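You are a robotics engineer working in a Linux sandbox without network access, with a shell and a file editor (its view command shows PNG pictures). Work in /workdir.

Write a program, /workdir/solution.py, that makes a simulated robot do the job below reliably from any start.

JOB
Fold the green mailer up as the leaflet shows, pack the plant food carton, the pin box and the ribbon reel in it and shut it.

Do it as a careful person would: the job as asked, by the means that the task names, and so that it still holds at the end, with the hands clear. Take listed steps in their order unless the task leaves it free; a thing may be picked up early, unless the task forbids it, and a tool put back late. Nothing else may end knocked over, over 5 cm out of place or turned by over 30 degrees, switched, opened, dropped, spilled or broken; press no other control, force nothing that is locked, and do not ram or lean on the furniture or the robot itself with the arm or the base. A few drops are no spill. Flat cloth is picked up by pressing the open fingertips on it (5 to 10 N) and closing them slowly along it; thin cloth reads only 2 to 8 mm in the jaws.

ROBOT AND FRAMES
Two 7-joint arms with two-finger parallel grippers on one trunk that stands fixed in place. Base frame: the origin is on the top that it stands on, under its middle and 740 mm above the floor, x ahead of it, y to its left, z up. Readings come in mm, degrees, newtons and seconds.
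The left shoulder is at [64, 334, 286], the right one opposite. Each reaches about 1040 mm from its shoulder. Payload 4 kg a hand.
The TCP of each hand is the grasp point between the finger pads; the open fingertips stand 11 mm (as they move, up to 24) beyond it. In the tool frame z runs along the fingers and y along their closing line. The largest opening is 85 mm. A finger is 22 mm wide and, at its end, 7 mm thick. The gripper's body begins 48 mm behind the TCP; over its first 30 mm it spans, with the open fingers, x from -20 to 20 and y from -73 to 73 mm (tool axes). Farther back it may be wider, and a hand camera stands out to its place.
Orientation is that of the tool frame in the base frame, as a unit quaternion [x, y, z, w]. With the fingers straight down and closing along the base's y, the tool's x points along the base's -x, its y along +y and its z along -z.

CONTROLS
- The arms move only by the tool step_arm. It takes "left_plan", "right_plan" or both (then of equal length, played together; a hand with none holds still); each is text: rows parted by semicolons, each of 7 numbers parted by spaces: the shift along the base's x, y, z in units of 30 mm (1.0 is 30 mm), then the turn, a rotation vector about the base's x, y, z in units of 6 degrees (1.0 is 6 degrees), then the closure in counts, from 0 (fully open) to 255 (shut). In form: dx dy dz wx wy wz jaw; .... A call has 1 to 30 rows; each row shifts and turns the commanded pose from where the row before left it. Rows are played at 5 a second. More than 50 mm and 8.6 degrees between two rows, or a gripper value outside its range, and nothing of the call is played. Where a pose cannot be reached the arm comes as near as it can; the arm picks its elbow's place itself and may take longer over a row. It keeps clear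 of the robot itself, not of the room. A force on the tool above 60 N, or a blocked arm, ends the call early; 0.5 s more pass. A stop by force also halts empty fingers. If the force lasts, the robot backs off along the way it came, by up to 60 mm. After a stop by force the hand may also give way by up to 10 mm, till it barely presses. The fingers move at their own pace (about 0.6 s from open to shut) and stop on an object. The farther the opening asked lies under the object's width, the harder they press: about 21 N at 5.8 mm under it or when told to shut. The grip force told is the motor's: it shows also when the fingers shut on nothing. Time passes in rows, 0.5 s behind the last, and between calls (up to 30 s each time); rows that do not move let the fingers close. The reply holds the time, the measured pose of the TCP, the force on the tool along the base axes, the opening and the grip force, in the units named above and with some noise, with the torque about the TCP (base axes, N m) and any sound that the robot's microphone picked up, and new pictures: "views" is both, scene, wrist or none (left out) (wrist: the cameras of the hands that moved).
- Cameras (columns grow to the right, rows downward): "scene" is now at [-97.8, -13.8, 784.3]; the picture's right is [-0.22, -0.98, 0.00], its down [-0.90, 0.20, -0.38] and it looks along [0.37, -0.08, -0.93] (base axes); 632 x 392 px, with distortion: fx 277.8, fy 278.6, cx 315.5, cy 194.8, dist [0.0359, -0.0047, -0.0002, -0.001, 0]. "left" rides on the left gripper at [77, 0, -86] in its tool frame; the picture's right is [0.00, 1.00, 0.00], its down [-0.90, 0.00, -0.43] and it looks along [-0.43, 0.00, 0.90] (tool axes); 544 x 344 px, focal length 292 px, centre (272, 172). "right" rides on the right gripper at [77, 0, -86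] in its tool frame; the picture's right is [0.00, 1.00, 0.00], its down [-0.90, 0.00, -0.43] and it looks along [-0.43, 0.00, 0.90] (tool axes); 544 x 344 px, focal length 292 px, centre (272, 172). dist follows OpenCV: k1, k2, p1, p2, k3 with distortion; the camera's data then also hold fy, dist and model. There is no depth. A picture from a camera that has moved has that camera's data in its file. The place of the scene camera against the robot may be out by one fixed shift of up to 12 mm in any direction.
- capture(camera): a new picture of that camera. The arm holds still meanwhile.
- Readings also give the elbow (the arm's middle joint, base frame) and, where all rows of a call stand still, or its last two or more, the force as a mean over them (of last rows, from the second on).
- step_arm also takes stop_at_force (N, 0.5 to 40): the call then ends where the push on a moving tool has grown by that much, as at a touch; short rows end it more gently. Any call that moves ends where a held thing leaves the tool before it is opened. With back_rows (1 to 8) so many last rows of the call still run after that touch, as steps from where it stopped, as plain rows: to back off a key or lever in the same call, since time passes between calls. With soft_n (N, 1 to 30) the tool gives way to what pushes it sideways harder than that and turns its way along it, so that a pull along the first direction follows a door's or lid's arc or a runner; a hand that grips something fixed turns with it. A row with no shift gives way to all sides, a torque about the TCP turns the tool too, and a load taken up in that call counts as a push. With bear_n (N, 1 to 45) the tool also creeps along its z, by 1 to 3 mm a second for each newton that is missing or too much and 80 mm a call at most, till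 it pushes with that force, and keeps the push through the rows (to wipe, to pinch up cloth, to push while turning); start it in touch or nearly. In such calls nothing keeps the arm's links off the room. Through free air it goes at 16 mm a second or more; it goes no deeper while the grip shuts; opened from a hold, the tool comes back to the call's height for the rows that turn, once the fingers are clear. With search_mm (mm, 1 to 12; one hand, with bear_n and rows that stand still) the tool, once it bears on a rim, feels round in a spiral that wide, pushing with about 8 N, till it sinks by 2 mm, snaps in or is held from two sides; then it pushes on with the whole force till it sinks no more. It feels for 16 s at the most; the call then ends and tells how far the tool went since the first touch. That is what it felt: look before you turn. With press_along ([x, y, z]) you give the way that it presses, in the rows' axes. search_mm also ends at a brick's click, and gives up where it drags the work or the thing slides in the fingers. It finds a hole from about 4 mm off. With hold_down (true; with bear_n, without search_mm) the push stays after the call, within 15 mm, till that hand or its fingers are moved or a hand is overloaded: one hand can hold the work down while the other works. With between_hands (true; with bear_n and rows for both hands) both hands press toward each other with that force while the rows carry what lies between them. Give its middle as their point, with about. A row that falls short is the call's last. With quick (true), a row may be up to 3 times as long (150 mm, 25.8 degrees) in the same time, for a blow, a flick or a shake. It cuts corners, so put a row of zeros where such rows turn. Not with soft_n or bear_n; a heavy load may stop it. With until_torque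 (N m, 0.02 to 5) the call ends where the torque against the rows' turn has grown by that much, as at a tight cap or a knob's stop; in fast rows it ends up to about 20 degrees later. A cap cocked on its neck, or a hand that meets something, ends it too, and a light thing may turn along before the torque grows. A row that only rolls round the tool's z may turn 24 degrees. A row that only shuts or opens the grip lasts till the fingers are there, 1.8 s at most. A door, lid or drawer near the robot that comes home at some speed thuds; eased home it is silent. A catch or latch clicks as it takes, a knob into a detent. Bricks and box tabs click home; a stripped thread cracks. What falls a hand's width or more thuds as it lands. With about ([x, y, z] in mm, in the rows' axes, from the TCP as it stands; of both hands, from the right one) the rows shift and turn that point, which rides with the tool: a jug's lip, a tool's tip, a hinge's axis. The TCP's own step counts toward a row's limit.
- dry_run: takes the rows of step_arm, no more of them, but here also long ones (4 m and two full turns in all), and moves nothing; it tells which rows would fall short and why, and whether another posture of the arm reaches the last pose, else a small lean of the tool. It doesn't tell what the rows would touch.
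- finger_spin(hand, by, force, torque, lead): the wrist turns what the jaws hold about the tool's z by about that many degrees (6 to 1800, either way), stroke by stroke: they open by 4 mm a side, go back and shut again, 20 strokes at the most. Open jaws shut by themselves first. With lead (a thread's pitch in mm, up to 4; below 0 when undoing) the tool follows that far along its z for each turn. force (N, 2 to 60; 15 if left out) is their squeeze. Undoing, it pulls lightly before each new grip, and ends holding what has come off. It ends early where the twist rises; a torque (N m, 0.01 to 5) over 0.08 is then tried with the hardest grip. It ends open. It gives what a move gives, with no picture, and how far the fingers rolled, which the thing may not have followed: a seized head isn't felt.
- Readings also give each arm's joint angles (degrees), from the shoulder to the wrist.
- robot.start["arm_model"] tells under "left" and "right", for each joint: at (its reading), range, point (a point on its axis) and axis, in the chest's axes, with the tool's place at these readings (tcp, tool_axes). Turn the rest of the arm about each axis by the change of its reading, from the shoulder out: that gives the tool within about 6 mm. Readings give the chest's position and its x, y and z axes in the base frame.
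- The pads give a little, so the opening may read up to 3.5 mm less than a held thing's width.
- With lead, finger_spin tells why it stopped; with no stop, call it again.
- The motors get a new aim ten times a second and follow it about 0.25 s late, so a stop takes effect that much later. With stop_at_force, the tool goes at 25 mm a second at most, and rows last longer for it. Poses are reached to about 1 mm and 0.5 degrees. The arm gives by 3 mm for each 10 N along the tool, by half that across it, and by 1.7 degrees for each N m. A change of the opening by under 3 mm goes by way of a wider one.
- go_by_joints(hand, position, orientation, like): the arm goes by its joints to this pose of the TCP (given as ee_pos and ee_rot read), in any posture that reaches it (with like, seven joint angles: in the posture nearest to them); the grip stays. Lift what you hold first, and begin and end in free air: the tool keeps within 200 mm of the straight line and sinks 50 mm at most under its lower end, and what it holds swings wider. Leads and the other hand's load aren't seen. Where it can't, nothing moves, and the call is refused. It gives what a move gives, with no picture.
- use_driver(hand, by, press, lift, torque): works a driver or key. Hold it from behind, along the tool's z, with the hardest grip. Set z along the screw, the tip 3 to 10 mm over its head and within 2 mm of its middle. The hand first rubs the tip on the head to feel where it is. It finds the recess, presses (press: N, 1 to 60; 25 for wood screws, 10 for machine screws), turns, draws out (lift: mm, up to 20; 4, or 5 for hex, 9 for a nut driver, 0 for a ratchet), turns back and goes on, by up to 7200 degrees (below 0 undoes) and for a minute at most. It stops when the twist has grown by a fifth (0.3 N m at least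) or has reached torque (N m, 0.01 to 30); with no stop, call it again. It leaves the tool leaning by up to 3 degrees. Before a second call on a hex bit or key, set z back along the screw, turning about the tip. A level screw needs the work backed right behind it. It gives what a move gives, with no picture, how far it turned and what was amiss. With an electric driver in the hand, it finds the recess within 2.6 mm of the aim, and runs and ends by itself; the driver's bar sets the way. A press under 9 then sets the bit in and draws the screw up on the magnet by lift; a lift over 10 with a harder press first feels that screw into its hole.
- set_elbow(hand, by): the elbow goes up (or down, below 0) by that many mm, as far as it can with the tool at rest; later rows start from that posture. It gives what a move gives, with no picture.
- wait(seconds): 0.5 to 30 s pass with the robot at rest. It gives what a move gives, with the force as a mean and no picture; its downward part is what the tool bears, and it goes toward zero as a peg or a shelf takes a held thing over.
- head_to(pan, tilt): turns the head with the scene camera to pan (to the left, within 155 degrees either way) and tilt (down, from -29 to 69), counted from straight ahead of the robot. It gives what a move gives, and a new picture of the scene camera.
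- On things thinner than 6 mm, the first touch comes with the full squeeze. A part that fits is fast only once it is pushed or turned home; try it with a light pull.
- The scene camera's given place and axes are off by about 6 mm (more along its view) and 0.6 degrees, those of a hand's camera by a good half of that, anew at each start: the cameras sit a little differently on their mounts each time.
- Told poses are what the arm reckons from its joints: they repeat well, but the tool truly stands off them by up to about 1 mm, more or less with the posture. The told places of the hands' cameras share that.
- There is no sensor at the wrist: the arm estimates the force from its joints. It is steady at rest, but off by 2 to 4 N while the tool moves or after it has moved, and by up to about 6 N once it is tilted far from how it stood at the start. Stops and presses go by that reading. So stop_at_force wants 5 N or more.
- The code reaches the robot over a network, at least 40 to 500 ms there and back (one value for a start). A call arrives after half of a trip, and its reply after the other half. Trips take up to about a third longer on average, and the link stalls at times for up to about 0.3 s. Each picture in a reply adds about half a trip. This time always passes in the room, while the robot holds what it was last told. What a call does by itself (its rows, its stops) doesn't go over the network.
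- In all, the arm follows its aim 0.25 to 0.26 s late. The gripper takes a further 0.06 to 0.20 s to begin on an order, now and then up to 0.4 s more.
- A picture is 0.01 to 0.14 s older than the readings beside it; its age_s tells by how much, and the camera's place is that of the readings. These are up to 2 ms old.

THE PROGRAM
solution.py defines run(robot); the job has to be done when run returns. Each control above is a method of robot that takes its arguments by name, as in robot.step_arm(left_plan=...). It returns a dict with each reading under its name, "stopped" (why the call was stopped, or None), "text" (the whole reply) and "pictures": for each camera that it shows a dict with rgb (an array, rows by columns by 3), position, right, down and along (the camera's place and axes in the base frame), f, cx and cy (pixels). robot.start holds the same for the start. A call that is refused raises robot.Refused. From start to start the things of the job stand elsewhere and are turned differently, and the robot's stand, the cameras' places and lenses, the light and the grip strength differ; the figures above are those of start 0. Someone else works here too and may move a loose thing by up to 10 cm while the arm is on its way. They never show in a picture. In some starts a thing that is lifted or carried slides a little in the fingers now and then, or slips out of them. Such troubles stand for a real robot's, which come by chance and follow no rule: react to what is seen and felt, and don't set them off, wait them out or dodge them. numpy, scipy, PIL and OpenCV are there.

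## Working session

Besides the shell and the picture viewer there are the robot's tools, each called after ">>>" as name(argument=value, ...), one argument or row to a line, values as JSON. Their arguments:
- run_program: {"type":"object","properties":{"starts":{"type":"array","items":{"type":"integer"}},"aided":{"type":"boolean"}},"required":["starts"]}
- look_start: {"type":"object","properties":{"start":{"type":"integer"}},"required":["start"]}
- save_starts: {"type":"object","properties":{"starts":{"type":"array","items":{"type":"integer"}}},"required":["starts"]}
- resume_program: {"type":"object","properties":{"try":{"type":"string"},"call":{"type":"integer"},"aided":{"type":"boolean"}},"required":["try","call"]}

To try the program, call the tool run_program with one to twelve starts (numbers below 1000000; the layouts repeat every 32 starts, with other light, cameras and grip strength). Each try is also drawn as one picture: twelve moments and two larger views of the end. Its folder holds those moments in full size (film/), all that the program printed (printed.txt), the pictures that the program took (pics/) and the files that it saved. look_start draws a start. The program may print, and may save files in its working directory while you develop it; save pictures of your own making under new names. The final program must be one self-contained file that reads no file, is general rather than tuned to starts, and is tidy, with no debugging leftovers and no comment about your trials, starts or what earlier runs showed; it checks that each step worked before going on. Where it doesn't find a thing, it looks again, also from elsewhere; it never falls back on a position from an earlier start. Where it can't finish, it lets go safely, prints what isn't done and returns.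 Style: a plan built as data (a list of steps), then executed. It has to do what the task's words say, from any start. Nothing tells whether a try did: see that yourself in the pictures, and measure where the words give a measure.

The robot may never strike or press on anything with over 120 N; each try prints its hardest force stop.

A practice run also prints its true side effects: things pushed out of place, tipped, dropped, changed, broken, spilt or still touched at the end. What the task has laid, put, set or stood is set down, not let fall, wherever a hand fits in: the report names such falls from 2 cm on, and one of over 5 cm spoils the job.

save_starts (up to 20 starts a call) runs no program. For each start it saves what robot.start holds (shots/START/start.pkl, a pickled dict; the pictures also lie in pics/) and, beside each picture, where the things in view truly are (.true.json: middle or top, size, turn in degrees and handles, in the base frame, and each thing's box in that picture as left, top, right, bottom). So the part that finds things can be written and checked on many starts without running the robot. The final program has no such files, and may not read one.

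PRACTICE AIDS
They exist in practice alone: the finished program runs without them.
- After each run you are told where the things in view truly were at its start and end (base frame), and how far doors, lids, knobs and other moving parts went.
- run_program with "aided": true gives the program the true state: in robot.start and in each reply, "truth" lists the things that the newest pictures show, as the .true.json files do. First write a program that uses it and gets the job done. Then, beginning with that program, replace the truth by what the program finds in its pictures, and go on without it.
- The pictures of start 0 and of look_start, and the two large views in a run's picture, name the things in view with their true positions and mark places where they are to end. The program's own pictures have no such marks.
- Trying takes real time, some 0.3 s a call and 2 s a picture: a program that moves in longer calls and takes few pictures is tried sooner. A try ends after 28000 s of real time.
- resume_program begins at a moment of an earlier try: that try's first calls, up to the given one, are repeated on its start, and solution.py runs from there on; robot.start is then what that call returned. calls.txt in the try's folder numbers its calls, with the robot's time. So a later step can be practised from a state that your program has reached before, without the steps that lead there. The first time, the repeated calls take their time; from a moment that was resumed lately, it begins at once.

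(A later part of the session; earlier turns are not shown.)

```bash
cd /workdir; cat my/src/e_moves.py
```

```text
# ---------------------------------------------------------------- hand movements
# Each function gives waypoints in the mailer's frame, or a list of strokes made of such
# waypoints, for the hand of side s. Card springs back, so flaps are bent well past square.

Flap = namedtuple("Flap", "hinge out length axes")


def extent(axes, direction, width=0):
    """How far the fingers' ends stand out from their middle in a direction."""
    return 11 * abs(axes[:, 0] @ direction) + (6 + width / 2) * abs(axes[:, 1] @ direction)


def off_contact(axes, normal):
    """From where shut fingers touch a face with this normal to the middle of their ends."""
    return axes[:, :2] @ (vec(11, 6) * np.tanh(8 * normal @ axes[:, :2]))


def watching(s):
    return Way(vec(135 * s, -45, 215), leaning(6), 85)


def holding_down(x, y, lean, width):
    axes = leaning(lean)
    down = Way(vec(x, y, 3 + extent(axes, UP)), axes, width)
    return [down.shifted(z=107), down.shifted(z=12), down.shifted(z=-8, rows=4)]


def feeling_edge(flap):
    return [at_edge(flap, flap.length + 8, 100), at_edge(flap, flap.length + 8, 12),
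            at_edge(flap, flap.length + 6, -2, 3), at_edge(flap, flap.length - 4, -2, 4)]


def lifting_edge(flap, radius, top):
    """Push on the flap's edge and take it up by friction."""
    return [at_edge(flap, radius * cosd(a), (radius + 2) * sind(a) - 2)
            for a in (0, 3, 7, 12, *np.linspace(18, top, 7))]


def at_edge(flap, distance, height, rows=1):
    tip = flap.hinge + flap.out * (distance + extent(flap.axes, flap.out)) + UP * (height + extent(flap.axes, UP))
    return Way(tip, flap.axes, 0, rows)


def behind_flap(flap, angle, radius, rows=1):
    normal = flap.out * sind(angle) - UP * cosd(angle)
    tip = (flap.hinge + 1.5 * (UP + normal) + radius * (flap.out * cosd(angle) + UP * sind(angle))
           + off_contact(flap.axes, normal if angle > 90 else flap.out))
    tip[2] = max(tip[2], extent(flap.axes, UP) + 4)
    return Way(tip, flap.axes, 0, rows)


def bending_over(lifted, flap, angle, seconds):
    """Go round behind a lifted flap, push it over to the angle, hold it there and let it come back."""
    length, radius = flap.length, flap.length - 13
    there = [behind_flap(lifted, 65, length + 8), behind_flap(lifted, 45, length + 14),
             behind_flap(flap, 45, length + 14), behind_flap(flap, 9, length + 10), behind_flap(flap, 12, length - 6)]
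    there += [behind_flap(flap, a, radius + np.interp(a, [20, 70, 100], [3, -6, 0])) for a in np.linspace(22, angle, 12)]
    back = [behind_flap(flap, a, radius) for a in np.linspace(angle, 0.6 * angle - 8, 5)[1:]]
    return [there, [behind_flap(flap, angle, radius, 5 * seconds)],
            back + [behind_flap(flap, 0.6 * angle - 12, length + 25)]]


def front_wall_flap(s, x=22, lean=0):
    return Flap(vec(x * s, -56.5, 0), vec(0, -1, 0), 69, leaning(lean, lean * s))


def inner_wall_flap(s):
    return Flap(vec(169.2 * s, 0, 0), vec(s, 0, 0), 66, leaning(22))


def back_ear_flap(s, y=75, outward=0):
    return Flap(vec(90 * s, y, 0), vec(s, 0, 0), 50.5, leaning(30, outward * s))


def sweeping_front_ear(s, angle=158):
    axes = leaning(10)

    def at(a, rows=1):
        normal = vec(s * sind(a), -cosd(a), 0)
        hinge = vec(90 * s, np.interp(a, [40, 90, 150], [-57, -62, -70]), np.interp(a, [15, 45], [22, 35]))
        tip = hinge + np.interp(a, [0, 60, 120], [41, 44, 38]) * vec(s * cosd(a), sind(a), 0)
        return Way(tip + 1.5 * normal + off_contact(axes, normal) * vec(1, 1, 0), axes, 0, rows)

    before = Way(vec(131 * s, -122, 22), axes)
    return [[before.shifted(z=80), before] + [at(a) for a in np.linspace(-10, 45, 6)],
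            [at(a) for a in np.linspace(55, angle, 10)] + [at(angle, 18)],
            [at(a) for a in np.linspace(angle, 80, 5)[1:]] + [at(80).shifted(z=75)]]


def righting_front_wall(s, further=0.0):
    def at(y, z, rows=1):
        return Way(vec(75 * s, y, z), leaning(10), 0, rows)

    return [[at(-122, 100), at(-122, 44), at(-76, 46), at(-67 + further, 46, 3)], [at(-85, 50), at(-90, 100)]]


def taking_back_ear(s):
    pinch = Way(vec(91 * s, 92, 26), leaning(25))
    return [pinch.shifted(z=70, width=40), pinch.but(width=40), pinch.but(rows=4), pinch.but(rows=2)]


def raising_back_wall(s, start=0.0, angle=87.0):
    """The wall is pushed up by the rear edge of its folded ear."""
    def at(a, push, rows=1):
        axes = leaning(np.interp(a, [0, 60], [3, 18]))
        along, above = 65 - push, np.interp(a, [30, 80], [17, 25])
        contact = vec(90.5 * s, 56.5 + along * cosd(a) - above * sind(a), 1.5 + along * sind(a) + above * cosd(a))
        return Way(contact - 11 * axes[:, 0], axes, 0, rows)

    return [[at(start, -10).shifted(z=75), at(start, -10), at(start, 4, 3)],
            [at(a, 6) for a in np.linspace(start + 5, angle, 18)]]


def taking_raised_ear(s):
    pinch = Way(vec(90 * s, 26, 4.5), leaning(17))
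    return [pinch.shifted(0, -25, 85, width=30), pinch.shifted(z=5, width=30),
            pinch.shifted(z=4, width=10, rows=2), pinch.but(width=10, rows=2), pinch.but(rows=3)]


def astride_side(s, x, z, outward=0.0, width=0.0, lean=28.0, rows=1):
    """The inner finger's end is at (x, z); the outer finger is outside the side wall."""
    inner = vec(s * x, 8, z + 11 * sind(lean))
    return Way(inner + vec(s * cosd(outward), 0, -sind(outward)) * width / 2, leaning(lean, s * outward), width, rows)


def raising_side(s):
    """Get under the inner wall, stand the outer wall up and break the crease along its top."""
    def under(wall, flap, width):
        crease = vec(93.2, 1.5) + 76 * vec(cosd(wall), sind(wall))
        along = vec(cosd(wall + flap), sind(wall + flap))
        x, z = crease + (48 * along if wall + flap > 65 else 66 * along - 18 * vec(cosd(65), sind(65)))
        return astride_side(s, x + 8, z - 6, 25, width, np.interp(wall, [30, 90], [18, 28]))

    def path(*stations):
        return [astride_side(s, *station) for station in stations]

    stages = ((0, 25, 0), (0, 33, 0), (0, 42, 0), (0, 50, 5), (5, 55, 15), (12, 60, 25), (20, 60, 35),
              (30, 60, 45), (42, 60, 58), (54, 60, 58), (66, 60, 62), (78, 60, 70), (88, 65, 76))
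    return [path((246, 100, 25, 0, 18), (246, 9, 25, 0, 18)) + [under(*stage) for stage in stages],
            path((42, 80, 25, 74), (41, 78, 25, 60)),
            path((41, 80, 20, 66), (41, 82, 0, 60), (41, 82, 0, 47, 28, 2)),
            path((40, 76, 0, 47), (38, 71, 0, 47)),
            path((36, 67, 0, 47), (34, 63, 0, 47), (34, 63, 0, 47, 28, 10)),
            path((40, 85, 0, 47), (70, 120, 0, 47), (125, 120, 25, 58))]


def rolling_side_in(s):
    """Roll the inner wall over the ears and down, till its tabs are at the slots."""
    def rolled(angle, radius):
        outward = np.interp(angle, [190, 225, 250], [25, 8, 0])
        x = 86.2 + radius * cosd(angle) + 1.5 * sind(angle)
        z = 71 + radius * sind(angle) - 1.5 * cosd(angle) - 5 * abs(sind(angle))
        return astride_side(s, x, z, outward, (96.5 - x) / cosd(outward))

    return [[astride_side(s, x, z, 25, 58) for x, z in ((125, 120), (113, 97), (95, 85), (73, 78), (42, 76))],
            [rolled(angle, 48) for angle in (183, 192, 205)],
            [rolled(angle, 50) for angle in (218, 230, 242, 252, 259, 265, 270)],
            [astride_side(s, 84.5, z, 0, 10.5, rows=rows) for z, rows in ((15, 2), (4, 3), (-3, 3))]
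            + [astride_side(s, 89.7, -3, rows=4)],
            [astride_side(s, 89.7, 8, rows=2), astride_side(s, 74.7, 12, 0, 30, rows=3),
             astride_side(s, 74.7, 40, 0, 30), astride_side(s, 74.7, 95, 0, 30).shifted(y=-30)]]


def seating_side(s, height=68):
    top = Way(vec(87.5 * s, -25, height), leaning(25))
    return [[top.shifted(z=35), top.shifted(z=16), top.but(rows=6)], [top.shifted(z=35)]]


def taking_side_wall(s, y):
    pinch = Way(vec(89.7 * s, y, 45), leaning(25))
    return [pinch.shifted(0, -20, 55, width=30), pinch.but(width=30), pinch.but(rows=4), pinch.shifted(z=-4, rows=2)]


def leaning_on_side_wall(s):
    """One finger of the open hand rests on the wall; the rest of the hand is clear of the lid."""
    rest = Way(vec(91 * s, 0, 66) + 40 * vec(s * cosd(28), 0, -sind(28)), leaning(10, 28 * s), 80)
    return [rest.shifted(z=44), rest.shifted(z=14), rest.but(rows=4)]


def sweeping_wing(s, lid_y=69.0, lift=True):
    """lid_y is where the lid stands at the height of the wing's tip."""
    def at(a, radius, rows=1):
        tip = vec(s * (82 + radius * cosd(a) + np.interp(a, [110, 150], [7, 0])),
                  lid_y - radius * sind(a) + np.interp(a, [40, 118, 175], [7, -8.5, -1]), 122)
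        return Way(tip, leaning(35), 0, rows)

    if lift:
        start = [[at(0, 80), at(0, 63), at(0, 54, 3)], [at(a, 54) for a in (5, 10, 16, 23, 30, 40, 50, 60)]]
    else:
        start = [[at(0, 80), at(0, 46), at(30, 46), at(55, 48)]]
    return start + [[at(70, 50), at(85, 46)] + [at(a, 44) for a in (100, 115, 130, 145)],
                    [at(160, 44), at(175, 44), at(175, 44, 15)],
                    [at(a, 44) for a in (150, 125, 100, 80)] + [at(60, 80)]]


def across(s, lean):
    """Axes of a hand whose jaws close along the mailer's Y."""
    return leaning(lean, 0, 90 + 90 * s)


def bending_tuck(s, hinge_y=63.7, lid=-7.0):
    """Pinch the upright tuck flap and bend it forward; lid is the lid's forward lean."""
    def at(lean, fold, width=0, height=37, rows=1):
        tip = (vec(25 * s, hinge_y, 70) + 109.6 * vec(0, -sind(lean), cosd(lean))
               + height * vec(0, -sind(lean + fold), cosd(lean + fold)))
        return Way(tip, across(s, lean + fold), width, rows)

    return [[at(lid, -lid, 60, 90), at(lid, -lid, 60), at(lid, -lid, rows=4)],
            [at(*angles) for angles in np.linspace((lid, -lid), (-25, 82), 8)] + [at(-25, 82, rows=8)],
            [at(-15, 62), at(-5, 42), at(-5, 42, 30, rows=3), at(-5, 42, 30, 90)]]


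def on_lid(s, y, z, lean, width, rows=1):
    """The front finger's end is at (y, z)."""
    return Way(vec(10 * s, y, z) + width / 2 * vec(0, cosd(lean), sind(lean)), across(s, lean), width, rows)


def shutting_lid(s):
    """The rear finger pushes the lid down while the front one steers the tuck behind the front wall."""
    strokes = (((30, 265, 10, 0), (100, 250, 10, 0), (100, 172, 10, 0)),
               ((70, 174, 8, 0), (35, 168, 4, 20)),
               ((5, 155, 0, 45), (-20, 140, 0, 55), (-45, 138, 0, 55), (-66, 136, 0, 55)),
               ((-63, 126, 6, 56), (-57, 116, 12, 56), (-51, 107, 18, 54), (-44, 99, 23, 52)),
               ((-46, 90, 27, 52), (-48, 80, 31, 52)),
               ((-49, 78, 20, 52), (-50, 77, 10, 52), (-50, 76, 0, 52)),
               ((-50, 71, 0, 52, 3),),
               ((-50, 100, 0, 52),))
    return [[on_lid(s, *station) for station in stroke] for stroke in strokes]


def pressing_lid(s):
    return [[on_lid(s, -40, z, 0, 0, rows) for z, rows in ((100, 3), (80, 1), (70.5, 3), (70.5, 12))],
            [on_lid(s, -40, 130, 0, 0)]]


def opened(way, width):
    """The same place of the hand with the jaws this far open."""
    return way.backed(finger_overhang(way.width) - finger_overhang(width), width=width, squeeze=False)
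```

```bash
cd /workdir; cat my/ops0.py; cat my/e2.py; cat my/mk.sh my/last.sh
```

```text
HAND={1:'left',-1:'right'}
def ori(side=0,front=0,cam=0):
    """top of tool leans to +X by side, to the front by front; camera looks from the front, turned toward +X by cam"""
    z=-unit([np.tan(np.radians(side)),-np.tan(np.radians(front)),1])
    return R.align_vectors([z],[[0,0,-1]])[0].as_matrix()@tool((0,0,-1),(sind(cam),-cosd(cam),0))
def ori2(side=0,front=0,cam=0):
    return Ry(side)@Rx(front)@tool((0,0,-1),(sind(cam),-cosd(cam),0))
def ext(M,n,w=0): return 11*abs(M[:,0]@n)+(6+w/2)*abs(M[:,1]@n)
Z=V(0,0,1)
def T(g,tip,M,w=0,n=None): return g.W(tip,M[:,2],M[:,0],w,n)
def cur(g,h):
    p,M=g.cmd[h]; w=85*(1-g.jaw[h]/255); return (p+M[:,2]*tip_ext(w)-g.o)@g.M,g.M.T@M,w
def up(g,h,z=110):
    t,M,w=cur(g,h); return T(g,(t[0],t[1],max(z,t[2])),M,w)
def hold(g,x,y,M,w=70,press=8):
    z=3+ext(M,Z,w)
    return [T(g,(x,y,110),M,w),T(g,(x,y,z+12),M,w),T(g,(x,y,z-press),M,w,4)]
def touch(M,n,w=0): return 11*np.tanh(8*M[:,0]@n)*M[:,0]+(6+w/2)*np.tanh(8*M[:,1]@n)*M[:,1]
def fold(g,hinge,out,Rr,M,to,top=65,r=None,a0=9):
    hinge=V(*hinge,1.5); out=V(*out,0); r=r or Rr-13
    def P(a,r,n=None):
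        nn=out*sind(a)-Z*cosd(a); c=hinge+r*(out*cosd(a)+Z*sind(a))+1.5*nn
        t=c+touch(M,nn if a>90 else out); t[2]=max(t[2],ext(M,Z)+4)
        return T(g,t,M,0,n)
    f=[P(top,Rr+8),P(45,Rr+14),P(a0,Rr+10),P(a0+3,Rr-6)]+[P(a,np.interp(a,[20,70,100],[Rr-10,r-6,r])) for a in np.linspace(22,to,12)]
    b=[P(a,r) for a in np.linspace(to,to*0.6-8,5)[1:]]+[P(to*0.6-12,Rr+25)]
    return f,b
def dwell(g,t=3):
    if not g.fake: g.robot.wait(seconds=t); g.n+=1
def front_ear(g,s,to=152):
    h=HAND[s]; M=ori(0,10)
    def P(a,r=None):
        d=V(s*cosd(a),sind(a),0); n=V(s*sind(a),-cosd(a),0); r=r or np.interp(a,[0,60,120],[41,44,38])
        z=np.interp(a,[15,45],[22,35]); y=np.interp(a,[40,90,150],[-57,-62,-70])
        return T(g,V(s*90,y,z)+d*r+n*1.5+touch(M,n)*V(1,1,0),M)
    p=T(g,(s*131,-112,22),M)
    g.go('ear',**{h:[(p[0]+Z*80,*p[1:]),p]+[P(a) for a in np.linspace(-10,45,6)]}); g.see()
    g.go('ear',**{h:[P(a) for a in np.linspace(55,to,10)]}); dwell(g); g.see()
    g.go('back',**{h:[P(a) for a in np.linspace(to,80,5)[1:]]}); g.go('up',**{h:[up(g,h)]})
def ready(g):
    P={}
    for h,s in(('left',1),('right',-1)):
        p,M=g.cmd[h]; d=np.sign(g.r[h+'_joint angles'][6])*s; q=V(400,s*300,330)
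        P[h]=[(p+(q-p)*k/3,Rz(60*k*d)@M,0,None) for k in(1,2,3)]
    g.go('ready',w=8.3,**P)
def press(g,h,N=25):
    for i in range(3):
        f=g.r[h+'_wrist_force'][2]
        if g.fake or abs(f-N)<4: return
        p,M=g.cmd[h]; g.go('press',**{h:[(p-Z*np.clip((N-f)/2.6,-5,5),M,g.jaw[h],2)]})
def lift(g,h,name,hinge,out,Rr,M,top=62,over=3):
    hinge=V(*hinge,0); out=V(*out,0)
    def P(u,z,n=None): return T(g,hinge+out*(u+ext(M,out))+Z*(z+ext(M,Z)),M,0,n)
    g.go(name+' feel',**{h:[P(Rr+8,100),P(Rr+8,12),P(Rr+6,-2,3),P(Rr-4,-2,4)]})
    p,N=g.meas(h); u=((p+N[:,2]*tip_ext(0)-g.o)@g.M-hinge)@out-ext(M,out); log('edge',round(u,1))
    r=u-over
    g.go(name+' lift',**{h:[P(r,-2)]+[P(r*cosd(a),-2+r*sind(a)+2*sind(a)) for a in [3,7,12]+list(np.linspace(18,top,7))]}); g.see()
def crease(g,h,name,hinge,out,Rr,M,to,hinge2=None,M2=None,over=3):
    lift(g,h,name,hinge,out,Rr,M,over=over)
    f0,b=fold(g,hinge,out,Rr,M,to)
    f,b=fold(g,hinge2 or hinge,out,Rr,M if M2 is None else M2,to)
    g.go(name+' fold',**{h:f0[:2]+f[1:]}); dwell(g); g.see()
    g.go(name+' back',**{h:b+[(b[-1][0]+Z*20,*b[-1][1:])]})
def drag(g,h,at,goal,M,N=15,v=10):
    g.go('hold',**{h:hold(g,*at,M,85,N/3)}); press(g,h,N)
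    t,M,w=cur(g,h); o0=g.o.copy(); a0=np.degrees(np.arctan2(g.M[1,0],g.M[0,0])); W=[]
    for k in np.linspace(0,1,5)[1:]:
        g.o=o0+(V(*goal[:2],0)-o0)*k; g.M=Rz(a0+(goal[2]-a0)*k); W.append(T(g,t,M,w))
    g.go('drag',v=v,**{h:W}); g.see(); g.frame()

def carry(g,h,goal,v=20):
    t,M,w=cur(g,h); o0=g.o.copy(); a0=np.degrees(np.arctan2(g.M[1,0],g.M[0,0])); W=[]
    for k in np.linspace(0,1,5)[1:]:
        g.o=o0+(V(*goal[:2],0)-o0)*k; g.M=Rz(a0+(goal[2]-a0)*k); W.append(T(g,t,M,w))
    g.go('carry',v=v,**{h:W}); g.see()
def by_ear(g,s,goal):
    h=HAND[s]; M=ori(0,25); t=V(s*91,92,26)
    g.go('pinch',**{h:[T(g,t+Z*60,M,40),T(g,t,M,40),T(g,t,M,0,4),T(g,t,M,0,2)]})
    carry(g,h,goal)
    g.go('let go',**{h:[T(g,t,M,30,3),T(g,t+Z*50,M,30)]}); g.see(); g.frame()
def back_wall(g,s,hh=17,over=6):
    h=HAND[s]
    def P(a,o,n=None):
        M=ori(0,np.interp(a,[0,60],[3,18])); k=np.interp(a,[30,80],[hh,25])
        v=65-o; c=V(s*90.5,56.5+v*cosd(a)-k*sind(a),1.5+v*sind(a)+k*cosd(a))
        return T(g,c-M[:,0]*11,M,0,n)
    p=P(0,-10)
    g.go('behind',**{h:[(p[0]+Z*55,*p[1:]),p,P(0,over-2,3)]})
    g.go('raise',**{h:[P(a,over) for a in np.linspace(5,87,18)]})
def side(g,s,L=48,W=56,Y=8):
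    h=HAND[s]
    def P(a,b,w=W,off=0,n=None):
        M=ori(0,np.interp(a,[30,90],[18,28]))
        d=lambda t:V(s*cosd(t),0,sind(t))
        c=V(s*93.2,Y,1.5)+69*d(a)+7*d(a+np.clip(b-60,0,90))+1.5*d(a+b-90)
        c=c+L*d(a+b) if a+b>90 else c+66*d(a+b)-(66-L)*Z
        x=np.interp(a+b,[170,190],[7,0])
        return T(g,c+V(s*(x+w/2+off),0,ext(M,Z)),M,w,n)
    def Q(b):
        x=86.2+L*cosd(90+b)+1.5*cosd(b)
        return P(90,b,min(W,max(95.5-x,0)))
    p=P(0,22,off=10)
    g.go('under',**{h:[(p[0]+Z*90,*p[1:]),p,P(0,25),P(0,33),P(0,42),P(0,50),P(5,55),P(12,60),P(20,60),P(30,60)]})
    g.go('wall',**{h:[P(a,60) for a in np.linspace(38,91,8)]})
    g.go('over',**{h:[P(91,b) for b in(70,80,90)]})
    g.go('over',**{h:[Q(b) for b in (100,110,120,130)]})
    g.go('down',**{h:[Q(b) for b in np.linspace(137,160,4)]})
    g.go('down',**{h:[Q(b) for b in np.linspace(165,180,4)]})
    t,M,w=cur(g,h)
    for z in(18,10,5,2,-1,-3,-5,-7,-9):
        g.go('deeper',**{h:[T(g,(s*89.7,Y,z),M,9,2)]})
        if g.r[h+'_wrist_force'][2]>46: break
    g.go('pinch',**{h:[T(g,(s*89.7,Y,z),M,0,4)]})
def take_ear(g,s,goal):
    h=HAND[s]; o=HAND[-s]; M=ori(0,15); t=V(s*90,28,10)
    g.go('take',**{h:[T(g,t+V(0,-22,82),M,30),T(g,t,M,30),T(g,t,M,0,4),T(g,t,M,0,2)]})
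    u,N,w=cur(g,o); g.go('off',**{o:[T(g,u+V(0,-8,30),N),T(g,u+V(-s*260,-60,70),N,56)]})
    carry(g,h,goal)
    g.go('down',**{h:[T(g,t-Z*12,M,0,3)]}); press(g,h,30)
def upright(g,s):
    h=HAND[s]; M=ori(0,10)
    g.go('upright',**{h:[T(g,(s*75,-122,100),M),T(g,(s*75,-122,44),M),T(g,(s*75,-76,46),M),T(g,(s*75,-67,46),M,0,3)]}); g.see()
    g.go('back',**{h:[T(g,(s*75,-85,50),M),T(g,(s*75,-90,100),M)]}); g.see()
def rest(g,d):
    A=HAND[d]; B=HAND[-d]
    g.frame()
    g.go('aside',**{A:[T(g,(d*330,-170,150),ori(0,10),60)]})
    by_ear(g,-d,(305,142*d,90))
    g.go('hold',**{A:hold(g,23*d,0,ori(0,12),50)}); press(g,A,36)
    g.frame(); back_wall(g,-d); press(g,B,18); g.see('scene'); need(g,'back wall',80)
    g.go('up',**{A:[up(g,A,20),T(g,(d*30,0,50),ori(0,15),40),T(g,(d*50,0,90),ori(0,15),30)]}); g.frame()
    take_ear(g,d,(235,0,90)); g.see(B); g.frame()
    side(g,-d); g.see(B)
def need(g,name,lo):
    if not g.fake and g.T[name]['now']<lo: log('FAILED',name); raise SystemExit
def side(g,s,Y=8):
    h=HAND[s]; d=lambda t:V(s*cosd(t),0,sind(t))
    def K(x,z,ph=0,w=0,fr=28,n=None):
        M=ori2(s*ph,fr); return T(g,V(s*x,Y,z+11*sind(fr))+d(-ph)*w/2,M,w,n)
    def A(a,b,L=48):
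        c=V(93.2,0,1.5)+76*V(cosd(a),0,sind(a)); u=V(cosd(a+b),0,sind(a+b))
        c=c+L*u if a+b>90 else c+66*u-(66-L)*Z
        return K(c[0]+8.5,c[2],0,0,np.interp(a,[30,90],[18,28]))
    def D(th,L):
        ph=np.interp(th,[190,225,250],[25,8,0]); x=86.2+L*cosd(th)+1.5*sind(th); z=71+L*sind(th)-1.5*cosd(th)
        return K(x,z-5*abs(sind(th)),ph,(96.5-x)/cosd(ph))
    def B(a,b,w):
        c=V(93.2,0,1.5)+76*V(cosd(a),0,sind(a)); u=V(cosd(a+b),0,sind(a+b))
        c=c+48*u if a+b>65 else c+66*u-18*V(cosd(65),0,sind(65))
        return K(c[0]+8,c[2]-6,25,w,np.interp(a,[30,90],[18,28]))
    g.go('under',**{h:[K(246,100,25,fr=18),K(246,9,25,fr=18)]+[B(*k) for k in((0,25,0),(0,33,0),(0,42,0),(0,50,5),(5,55,15),(12,60,25),(20,60,35),(30,60,45),(42,60,58),(54,60,58),(66,60,62),(78,60,70),(88,65,76))]})
    g.go('over',**{h:[K(42,80,25,74),K(41,78,25,60)]})
    g.go('atop',**{h:[K(41,80,20,66),K(41,82,0,60),K(41,82,0,47,n=2)]})
    g.go('break',**{h:[K(40,76,0,47),K(38,71,0,47)]})
    g.go('break',**{h:[K(36,67,0,47),K(34,63,0,47),K(34,63,0,47,n=10)]})
    g.go('off',**{h:[K(40,85,0,47),K(70,120,0,47),K(125,120,25,58)]})
    g.go('again',**{h:[K(113,97,25,58),K(95,85,25,58),K(73,78,25,58),K(42,76,25,59)]})
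    g.go('over',**{h:[D(183,48),D(192,48),D(205,48)]})
    g.go('down',**{h:[D(th,50) for th in(218,230,242,252,259,265,270)]})
    g.go('home',**{h:[K(84.5,15,0,10.5,n=2),K(84.5,4,0,10.5,n=3),K(84.5,-3,0,10.5,n=3),K(89.7,-3,n=4)]})
    g.go('off',**{h:[K(89.7,8,n=2),K(74.7,12,0,30,n=3),K(74.7,40,0,30)]})
def take_ear(g,s):
    h=HAND[s]; o=HAND[-s]; M=ori(0,17); t=V(s*90,26,4.5)
    g.go('take',**{h:[T(g,t+V(0,-25,85),M,30),T(g,t+Z*5,M,30),T(g,t+Z*4,M,10,2),T(g,t,M,10,2),T(g,t,M,0,3)]})
    u,N,w=cur(g,o); g.go('off',**{o:[T(g,u+V(0,-8,30),N),T(g,u+V(-s*160,-30,70),N)]})
    press(g,h,30)

def take_wall(g,s,Y=-5,down=True):
    h=HAND[s]; M=ori(0,25); t=V(s*89.7,Y,45)
    g.go('take wall',**{h:([T(g,t+V(0,-20,45),M,30)] if down else [])+[T(g,t,M,30),T(g,t,M,0,4),T(g,t-Z*4,M,0,2)]})
def let_wall(g,s):
    h=HAND[s]; t,M,w=cur(g,h)
    g.go('let wall',**{h:[T(g,t+Z*4,M,0),T(g,t+Z*4,M,30,3),T(g,t+V(0,-25,55),M,30),T(g,t+V(s*80,-25,85),M,0)]})
def wing(g,s,bw=84):
    h=HAND[s]; M=ori(0,35); z=122; H=V(s*82,56.5+z*cosd(bw),z)
    def P(a,r,n=None,back=0):
        d=V(s*cosd(a),-sind(a),0); nn=V(s*sind(a),cosd(a),0)
        return T(g,H+d*r+V(s*7*np.clip((150-a)/40,0,1),back+np.interp(a,[40,120],[7,-9]),0),M,0,n)
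    g.go('wing feel',**{h:[P(0,75),P(0,63),P(0,54,3)]})
    g.go('wing lift',**{h:[P(a,54) for a in(5,10,16,23,30,40,50,60)]})
    g.go('wing fold',**{h:[P(70,50),P(85,46),P(100,44),P(115,44),P(130,44,back=2),P(145,44,back=4)]})
    g.go('wing fold',**{h:[P(160,44,back=6),P(175,44,back=8),P(175,44,15,back=8)]})
    g.go('wing back',**{h:[P(a,44) for a in(150,125,100,80)]+[P(60,80)]})

def lean_on(g,s):
    h=HAND[s]; M=ori2(s*28,10); e=V(s*cosd(28),0,-sind(28)); w=80
    P=lambda z,n=None:T(g,V(s*91,0,z)+e*w/2,M,w,n)
    g.go('lean on',**{h:[P(110),P(80),P(66,4)]}); press(g,h,22)
def across(s,lean): return Rx(lean)@tool((0,0,-1),(-s,0,0))
def tuck(g,s,X=25):
    h=HAND[s]; u=lambda a:V(0,-sind(a),cosd(a))
    def P(l,t,w=0,v=37,n=None): return T(g,V(s*X,63.7,70)+109.6*u(l)+v*u(l+t),across(s,l+t),w,n)
    g.go('above',**{h:[T(g,(s*X,-20,265),across(s,10),50),P(-7,7,50,85),P(-7,7,50),P(-7,7,n=4)]})
    g.go('bend',**{h:[P(-7-18*k,7+75*k) for k in np.linspace(0,1,8)]+[P(-25,82,n=8)]})
    g.go('unbend',**{h:[P(-15,62),P(-5,42),P(-5,42,30,n=3),P(-5,42,30,90)]})
def shut(g,s,X=10):
    h=HAND[s]
    def P(y,z,lean,w,n=None): return T(g,V(s*X,y,z)+w/2*V(0,cosd(lean),sind(lean)),across(s,lean),w,n)
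    g.go('behind',**{h:[P(30,255,10,0),P(100,245,10,0),P(100,172,10,0)]})
    g.go('wipe',**{h:[P(70,174,8,0),P(35,168,4,20)]})
    g.go('wipe',**{h:[P(5,155,0,45),P(-20,140,0,55),P(-45,138,0,55),P(-66,136,0,55)]})
    g.go('tuck in',**{h:[P(-63,126,6,56),P(-57,116,12,56),P(-51,107,18,54),P(-44,99,23,52)]})
    g.go('enter',**{h:[P(-46,90,27,52),P(-48,80,31,52)]})
    g.go('push',**{h:[P(-49,78,20,52),P(-50,77,10,52),P(-50,76,0,52)]})
    g.go('push',**{h:[P(-50,71,0,52,3)]}); g.see(h)
    g.go('off',**{h:[P(-50,100,0,52),P(-40,100,0,0,3)]})
    g.go('press',**{h:[P(-40,76,0,0),P(-40,66,0,0,3),P(-40,66,0,0,15)]})
    g.go('off',**{h:[P(-40,140,0,0)]})
def run(robot):
    d=-1
    g=Rig(robot); g.frame((252,-53,93)); ready(g); M=ori(0,25)
    g.go('shove',right=[T(g,(-265,-30,60),M),T(g,(-265,-30,10),M),T(g,(-440,-20,10),M),T(g,(-420,-30,120),M)],left=[T(g,(310,-10,60),M),T(g,(310,-10,10),M),T(g,(440,-10,10),M),T(g,(400,-60,120),M)])
    drag(g,'right',(0,10),(200,20,93),ori(0,0),15,10)
    if g.fake: g.frame((214,-8,92))
    g.go('up',right=[up(g,'right',100)])
    for s in(d,-d):
        g.frame(); h=HAND[s]; o=HAND[-s]
        g.go('aside',**{h:[T(g,(s*150,-140,130),ori(0,0))]})
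        g.go('hold',**{o:hold(g,-s*66,32,ori(0,3),60)}); press(g,o,36)
        if s==d:
            lift(g,h,'front',(22*s,-56.5),(0,-1),69,ori(0,0),over=8); need(g,'front wall',45); g.frame()
            f0,b=fold(g,(22*s,-56.5),(0,-1),69,ori(0,0),150); f,b=fold(g,(72*s,-56.5),(0,-1),69,ori(15*s,15),153)
            g.go('fold',**{h:f0[:2]+f[1:]}); dwell(g,7); g.go('back',**{h:b})
        g.frame(); front_ear(g,s,158)
        if s!=d: upright(g,s)
        lift(g,h,'inner',(s*169.2,0),(s,0),66,ori(0,22),70,over=4)
        t,M,w=cur(g,h); g.go('up',**{h:[T(g,t+V(s*6,0,10),M),T(g,t+V(s*10,0,40),M)]})
        crease(g,h,'bear',(s*90,75),(s,0),50,ori(0,30),162,(s*90,68),ori(s*8,30),over=4)
        g.go('up',**{o:[up(g,o)]}); g.see('scene')
    rest(g,d)
cd /workdir
if [ -n "$2" ]; then python3 -c "
L=[eval(l) for l in open('runs/$2/cmd.txt')]; r=[x for x in L if x[0]<=$3][-1]; r[0]=$3; print('RES=',r)" > solution.py; else echo RES=None > solution.py; fi
cat my/lib0.py my/ops0.py my/${1:-e2}.py >> solution.py
cd /workdir; date +%T; d=$(ls -d runs/*/ | tail -1); cat $d/log.txt | sed 's/ q([^)]*)//g; s/\.0//g; s/ tilt 0//' | cut -c1-420
```

```bash
cd /workdir; cat my/lib0.py; cat my/e3.py; cat my/t1.py my/t2.py; cat my/fake.py
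```

```text
import numpy as np, json
from scipy.spatial.transform import Rotation as R, Slerp
def V(*a): return np.array(a,float)
def unit(v): v=np.array(v,float); return v/np.linalg.norm(v)
def Rz(d): return R.from_euler('z',d,degrees=True).as_matrix()
def Rx(d): return R.from_euler('x',d,degrees=True).as_matrix()
def Ry(d): return R.from_euler('y',d,degrees=True).as_matrix()
def sind(a): return np.sin(np.radians(a))
def cosd(a): return np.cos(np.radians(a))
def tool(z,x):
    z=unit(z); x=np.array(x,float); x=unit(x-z*(x@z)); return np.stack([x,np.cross(z,x),z],1)
def look_pose(cam, target, up):
    a=unit(np.array(target,float)-np.array(cam,float))
    r=unit(np.cross(a,up)); d=np.cross(a,r)
    M=np.stack([r,d,a],1)@np.array([[0,1,0],[-0.9026,0,-0.4305],[-0.4305,0,0.9026]])
    return np.array(cam)-M@np.array([77,0,-86.]),M
def tip_ext(w):
    return np.sqrt(57.15**2-(w/2-5.0)**2)-43.1+11
LOG=open('log.txt','w')
CMD=open('cmd.txt','w')
import time; T0=time.time()
def log(*a): print(*a,file=LOG,flush=True)
def f3(v): return '('+','.join(str(int(round(x))) for x in v)+')'
class Rig:
    def __init__(s,robot):
        s.robot=robot; s.fake='Fake' in str(type(robot)); s.o=V(0,0,0); s.M=np.eye(3); s.r=robot.start; s.cmd={}; s.jaw={}; s.T={}; s.n=0
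        for h in('left','right'):
            s.sync(h); w=s.r[h+'_grip_width']; s.jaw[h]=255 if (w<2 or s.r[h+'_gripper_force']>5) else max(0,255*(1-w/85))
        s.note(s.r)
        if RES and not s.fake:
            s.n=RES[0]
            for h,(p,M,j) in zip(('left','right'),RES[1]): s.cmd[h]=(np.array(p),np.array(M)); s.jaw[h]=j
    def keep(s): print([s.n,[(s.cmd[h][0].tolist(),s.cmd[h][1].tolist(),float(s.jaw[h])) for h in('left','right')]],file=CMD,flush=True)
    def note(s,r):
        for t in r.get('truth',[]) or []: s.T[t['name'].replace('green mailer ','')]=t
    def meas(s,h): return np.array(s.r[h+'_ee_pos']),R.from_quat(s.r[h+'_ee_rot']).as_matrix()
    def sync(s,h): s.cmd[h]=s.meas(h)
    def frame(s,fake=None):
        if s.fake:
            if fake: s.o=V(fake[0],fake[1],0); s.M=Rz(fake[2])
            return
        m=s.T['green mailer']; s.o=V(m['centre'][0],m['centre'][1],0); s.M=Rz(m['yaw'])
    def W(s,tip,z=(0,0,-1),x=(0,1,0),w=0,n=None):
        M=s.M@tool(z,x); p=s.o+s.M@np.array(tip,float)-M[:,2]*tip_ext(max(w,0))
        return (p,M,float(np.clip(255*(1-w/85),0,255)),n)
    def rows(s,h,wps,v,w):
        p,M=s.cmd[h]; j=s.jaw[h]; out=[]
        for (q,N,k,n) in wps:
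            rv=R.from_matrix(N@M.T).as_rotvec(degrees=True)
            n=max(n or 1,int(np.ceil(max(np.linalg.norm(q-p)/v,np.linalg.norm(rv)/w))))
            for t in np.arange(1,n+1)/n: out.append((p+(q-p)*t,R.from_rotvec(rv*t,degrees=True).as_matrix()@M,j+(k-j)*t))
            p,M,j=q,N,k
        return out
    def go(s,tag='',left=None,right=None,v=30,w=7,**kw):
        P={h:s.rows(h,x,v,w) for h,x in(('left',left),('right',right)) if x}
        n=max(map(len,P.values()))
        for h in P: P[h]+=[P[h][-1]]*(n-len(P[h]))
        i=0
        while i<n:
            a={}
            for h in P:
                L=[]
                for q,N,k in P[h][i:i+30]:
                    p,M=s.cmd[h]
                    L.append(' '.join(f'{x:.4f}' for x in [*((q-p)/30),*(R.from_matrix(N@M.T).as_rotvec(degrees=True)/6)])+f' {k:.0f}')
                    s.cmd[h]=(q,N); s.jaw[h]=k
                a[h+'_plan']=';'.join(L)
            s.r=s.robot.step_arm(**a,**kw); s.note(s.r); s.n+=1
            st=s.r['stopped']
            if st and 'left the tool' in st:
                for h in s.cmd:
                    if h not in P: P[h]=[(*s.cmd[h],s.jaw[h])]*n
                    s.sync(h)
                s.keep()
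                i+=int(st.split('row ')[1].split()[0])-1 if 'row ' in st else 29; i=min(i,n-1)
                return s.go(tag+'*',**{h:[(*x,None) for x in P[h][i:]] for h in P},v=v+1,w=w+.1,**kw)
            s.rep(tag,P)
            if any('out of reach' in k for k in s.r): raise SystemExit
            if st: break
            i+=30
        if s.r['stopped'] or 'bear_n' in kw or 'soft_n' in kw:
            for h in (s.cmd if s.r['stopped'] else P): s.sync(h)
        s.keep()
        if s.r['stopped'] and 'limit' in s.r['stopped']: raise SystemExit
        return s.r
    def rep(s,tag,hands=('left','right')):
        r=s.r; o=f"{s.n} {tag} t={r['clock']:.0f}"
        if s.fake: return log(o,s.robot.info)
        for h in('left','right'):
            p,M=s.meas(h); w=r[h+'_grip_width']
            if h not in hands:
                if np.linalg.norm(r[h+'_wrist_force'])>6: o+=f" | ({h[0]} F{f3(np.array(r[h+'_wrist_force'])@s.M)})"
                continue
            o+=f" | {h[0]} {f3((p+M[:,2]*tip_ext(w)-s.o)@s.M)} e{f3((p-s.cmd[h][0])@s.M)} F{f3(np.array(r[h+'_wrist_force'])@s.M)} w{w:.0f} q{f3(r[h+'_joint angles'][2:])}"
        ex={k:v for k,v in r.items() if v and k not in s.robot.start and k not in('truth','pictures') and 'allow a turn' not in k and 'mean force' not in k and 'so far' not in k and not k.startswith('stopped')}
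        log(o,'>',s.delta(r),(r['stopped'] or '')[:300],ex or '')
    def joints(s,h,wp,like=None):
        kw={'like':like} if like else {}
        s.r=s.robot.go_by_joints(hand=h,position=list(wp[0]),orientation=list(R.from_matrix(wp[1]).as_quat()),**kw); s.n+=1; s.cmd[h]=wp[:2]; s.rep('joints',[h]); s.sync(h)
    def delta(s,r):
        o=''; P=s.__dict__.setdefault('P',{})
        for t in r.get('truth',[]):
            n=t['name']
            if n=='green mailer': k='@'; v=V(*t['centre'],t['yaw'],t['tilt'])
            elif 'now' in t: k=''.join(w[0] for w in n.split()[2:]).upper(); v=V(t['now'])
            else: continue
            if np.abs(v-P.get(k,0)).max()>1.4: o+=f" {k}={f3(v)[1:-1]}"; P[k]=v
        return o
    def see(s,cam=None):
        if s.fake or not cam: return
        r=s.robot.capture(camera=cam); s.note(r); s.n+=1; log(s.n,'see',s.delta(r)); return r
def stroke(g,pl,pr,pole,ang,N,v,lean=25,w=0,shift=(0,0)):
    g.o=V(0,0,0); g.M=np.eye(3); M=Ry(lean)@tool((0,0,-1),(1,0,0)); z=3+11*sind(lean)-N/2.6
    P={'left':V(*pl,0),'right':V(*pr,0)}; c=V(*pole,0)
    g.go('down',**{h:[T(g,p+Z*40,M,w),T(g,p+Z*12,M,w),T(g,p+Z*z,M,w,2)] for h,p in P.items()})
    Q={h:[c+Rz(ang*k)@(p-c)+V(*shift,0)*k for k in np.linspace(0,1,8)[1:]] for h,p in P.items()}
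    g.go(f'drag N{N} v{v}',**{h:[T(g,p+Z*z,M,w,v) for p in q] for h,q in Q.items()})
    g.go('up',**{h:[T(g,q[-1]+Z*40,M,w)] for h,q in Q.items()})
def run(robot):
    g=Rig(robot); ready(g); g.see('scene')
    stroke(g,(270,230),(250,50),(0,0),0,12,2,shift=(0,40))
    stroke(g,(270,230),(200,60),(0,0),0,12,1,shift=(60,0))
    stroke(g,(180,210),(200,50),(0,0),0,20,2,shift=(90,0))
    stroke(g,(190,220),(200,60),(0,0),0,6,2,shift=(60,0))
    g.see('scene'); c=V(*g.T['green mailer']['centre'][:2])+V(45,0)
    a=V(-50,80)
    stroke(g,c+a,c-a,c,-60,12,2)
    stroke(g,c+a,c-a,c,-60,24,2)
    a=V(50,80)
    stroke(g,c+a,c-a,c,60,12,1)
    stroke(g,c+a,c-a,c,60,12,4)
    stroke(g,c+a,c-a,c,60,6,2)
    g.see('scene')
import pickle,json,time,sys
for f in('a_base','b_arm','c_model','d_vision'): exec(open(f'my/src/{f}.py').read())
class Rb: pass
def draw(view,rgb,m,reach=3,z=2):
    im=cv2.resize(rgb[...,::-1],None,fx=z,fy=z,interpolation=cv2.INTER_CUBIC)
    e=match_edges(view,m.frames(),reach)
    for p,f in zip(view.project(e.point),e.found): cv2.circle(im,tuple(np.rint((p+.5)*z-.5).astype(int).tolist()),1+z//2,(255,0,0) if f else (0,0,255),-1)
    return im
if __name__=='__main__':
  for s in range(32):
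    r=Rb(); r.start=pickle.load(open(f'shots/{s}/start.pkl','rb')); g=Rig(r)
    body=np.vstack([TRUNK,g.body(1),g.body(-1)])
    V=[View(c,p,np.zeros(6),body) for c,p in r.start['pictures'].items()]
    t=[t for t in json.load(open(f'shots/{s}/pics/000_scene.true.json'))['things'] if t['name']=='green mailer'][0]; tr=vec(*t['centre'][:2],t['yaw'])
    m=Mailer(); m.place=vec(200,0,0); t0=time.time(); search_mailer(m,V,600,range(0,360,5)); a=m.place.copy(); t1=time.time()
    q=fit_mailer(m,V); e=lambda p:np.round([*(p-tr)[:2],wrap(p[2]-tr[2])],1)
    print(s,e(a),e(m.place),round(q,2),round(t1-t0,2),round(time.time()-t1,2))
exec(open('my/t1.py').read().split("if __name__")[0])
def truth(s):
    T={}
    for c in ['scene','left','right']:
        for t in json.load(open(f'shots/{s}/pics/000_{c}.true.json'))['things']:
            if 'yaw' in t and 'centre' in t: T[t['name']]=vec(*t['centre'][:2],t['yaw'])
    if s==11: T['ribbon reel']=vec(149,-580,0)
    if s==17: T['plant food carton']=vec(250,480,20)
    return T
def load(d):
    r=Rb(); r.start=d; g=Rig(r); body=np.vstack([TRUNK,g.body(1),g.body(-1)])
    return [View(c,p,np.zeros(6),body) for c,p in d['pictures'].items()]
if __name__=='__main__':
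  for s,f in [(s,f'runs/041_start{s}/survey.pkl') for s in (29,11,23,30,1,8)]+[(s,f'shots/{s}/start.pkl') for s in range(32)]:
    V=load(pickle.load(open(f,'rb'))); T=truth(s); t0=time.time()
    m=Mailer(); m.place=search_colour(V,GREEN,BLANK.face_point,vec(200,0),600,range(0,360,5))
    q=fit_mailer(m,V,(30,22,14,10,7,5,4,3,3),True); e=lambda p,n,k=360:None if p is None else np.round([*(p-T[n])[:2],wrap(p[2]-T[n][2],k)]).astype(int).tolist()
    print(s,e(m.place,'green mailer'),round(q,2),[e(find_good(g,V,vec(200,0),800),g.name,1 if g.is_round else 180) for g in GOODS],round(time.time()-t0,1))
"""kinematic stand-in for the robot: reports reach and clearance margins"""
import numpy as np, pickle, sys, runpy
from scipy.spatial.transform import Rotation as R
SH={'left':np.array([60,330,285.6]),'right':np.array([60,-330,285.6])}
def unit(v): return v/np.linalg.norm(v)
def arm(h,p,M):
    Wc=p-309.4*M[:,2]; d=Wc-SH[h]; D=np.linalg.norm(d); u=d/D
    up=unit(np.array([0,0,1.])-u*u[2]); c=np.clip((420.8**2+D*D-314.3**2)/(2*420.8*D),-1,1)
    E=SH[h]+420.8*(c*u+np.sqrt(1-c*c)*up); f=unit(Wc-E); n=np.cross(up,u)
    q6=np.degrees(np.arccos(np.clip(f@M[:,2],-1,1))); a6=unit(np.cross(f,M[:,2]))
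    q5=np.degrees(np.arctan2(np.cross(n,a6)@f,n@a6))
    out=np.cross(M[:,2],a6); q7=np.degrees(np.arctan2(np.cross(out,M[:,0])@M[:,2],out@M[:,0]))
    return D,q5,q6,q7,E,Wc
def spheres(h,p,M,w):
    D,q5,q6,q7,E,Wc=arm(h,p,M); s=w/2
    L=[(0,k*(s+4),8,12) for k in(1,-1)]+[(0,k*(s+18),-28,18) for k in(1,-1)]+[(0,k*48,-62,24) for k in(1,-1)]+[(0,0,z,44) for z in(-100,-135,-170,-205,-240,-275,-309)]+[(72,0,-92,26),(55,25,-165,25),(55,-25,-165,25)]
    L=np.array(L,float); o=[np.c_[p+L[:,:3]@M.T,L[:,3]]]
    for a,b in((Wc,E),(E,SH[h])): o.append(np.c_[np.linspace(a,b,9),np.full(9,48)])
    return np.vstack(o)
class Fake:
    class Refused(Exception): pass
    def __init__(s,st):
        s.start=pickle.load(open(f'shots/{st}/start.pkl','rb')); s.s=dict(s.start); s.fake=True; s.info=''
    def pose(s,h): return np.array(s.s[h+'_ee_pos']),R.from_quat(s.s[h+'_ee_rot']).as_matrix()
    def step_arm(s,left_plan=None,right_plan=None,**k):
        P={h:[list(map(float,r.split())) for r in t.split(';')] for h,t in(('left',left_plan),('right',right_plan)) if t}
        Q={h:[] for h in P}; gap=[];mast=[];leaf=[]
        for i in range(len(next(iter(P.values())))):
            for h in P:
                r=np.array(P[h][i]); p,M=s.pose(h); p=p+r[:3]*30; M=R.from_rotvec(r[3:6]*6,degrees=True).as_matrix()@M
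                s.s[h+'_ee_pos']=p; s.s[h+'_ee_rot']=R.from_matrix(M).as_quat(); s.s[h+'_grip_width']=85*(1-r[6]/255); Q[h].append(arm(h,p,M)[:4])
            A,B=[spheres(h,*s.pose(h),s.s[h+'_grip_width']) for h in SH]
            gap.append((np.linalg.norm(A[:,None,:3]-B[None,:,:3],axis=2)-A[:,None,3]-B[None,:,3]).min())
            C=np.vstack([A,B]); mast.append((np.hypot(C[:,0],C[:,1])-C[:,3]-np.where(C[:,2]-C[:,3]<125,75,25)).min())
            Cl=C[C[:,2]-C[:,3]<270]; leaf.append(((345+0.6*Cl[:,2]-Cl[:,0])/1.17-Cl[:,3]).min() if len(Cl) else 999)
            s.s['clock']+=0.2
        s.s['clock']=round(s.s['clock']+0.8,1)
        s.info=' '.join(f"{h[0]}:D{min(q[0] for q in Q[h]):.0f} q5 {max((q[1] for q in Q[h]),key=abs):.0f} q6 {min(q[2] for q in Q[h]):.0f}-{max(q[2] for q in Q[h]):.0f} q7 {max((q[3] for q in Q[h]),key=abs):.0f}" for h in P)+f" gap {min(gap):.0f} mast {min(mast):.0f} leaf {min(leaf):.0f}"
        return dict(s.s)
if __name__=='__main__':
    runpy.run_path('solution.py')['run'](Fake(int(sys.argv[1]))); print(open('log.txt').read())
```

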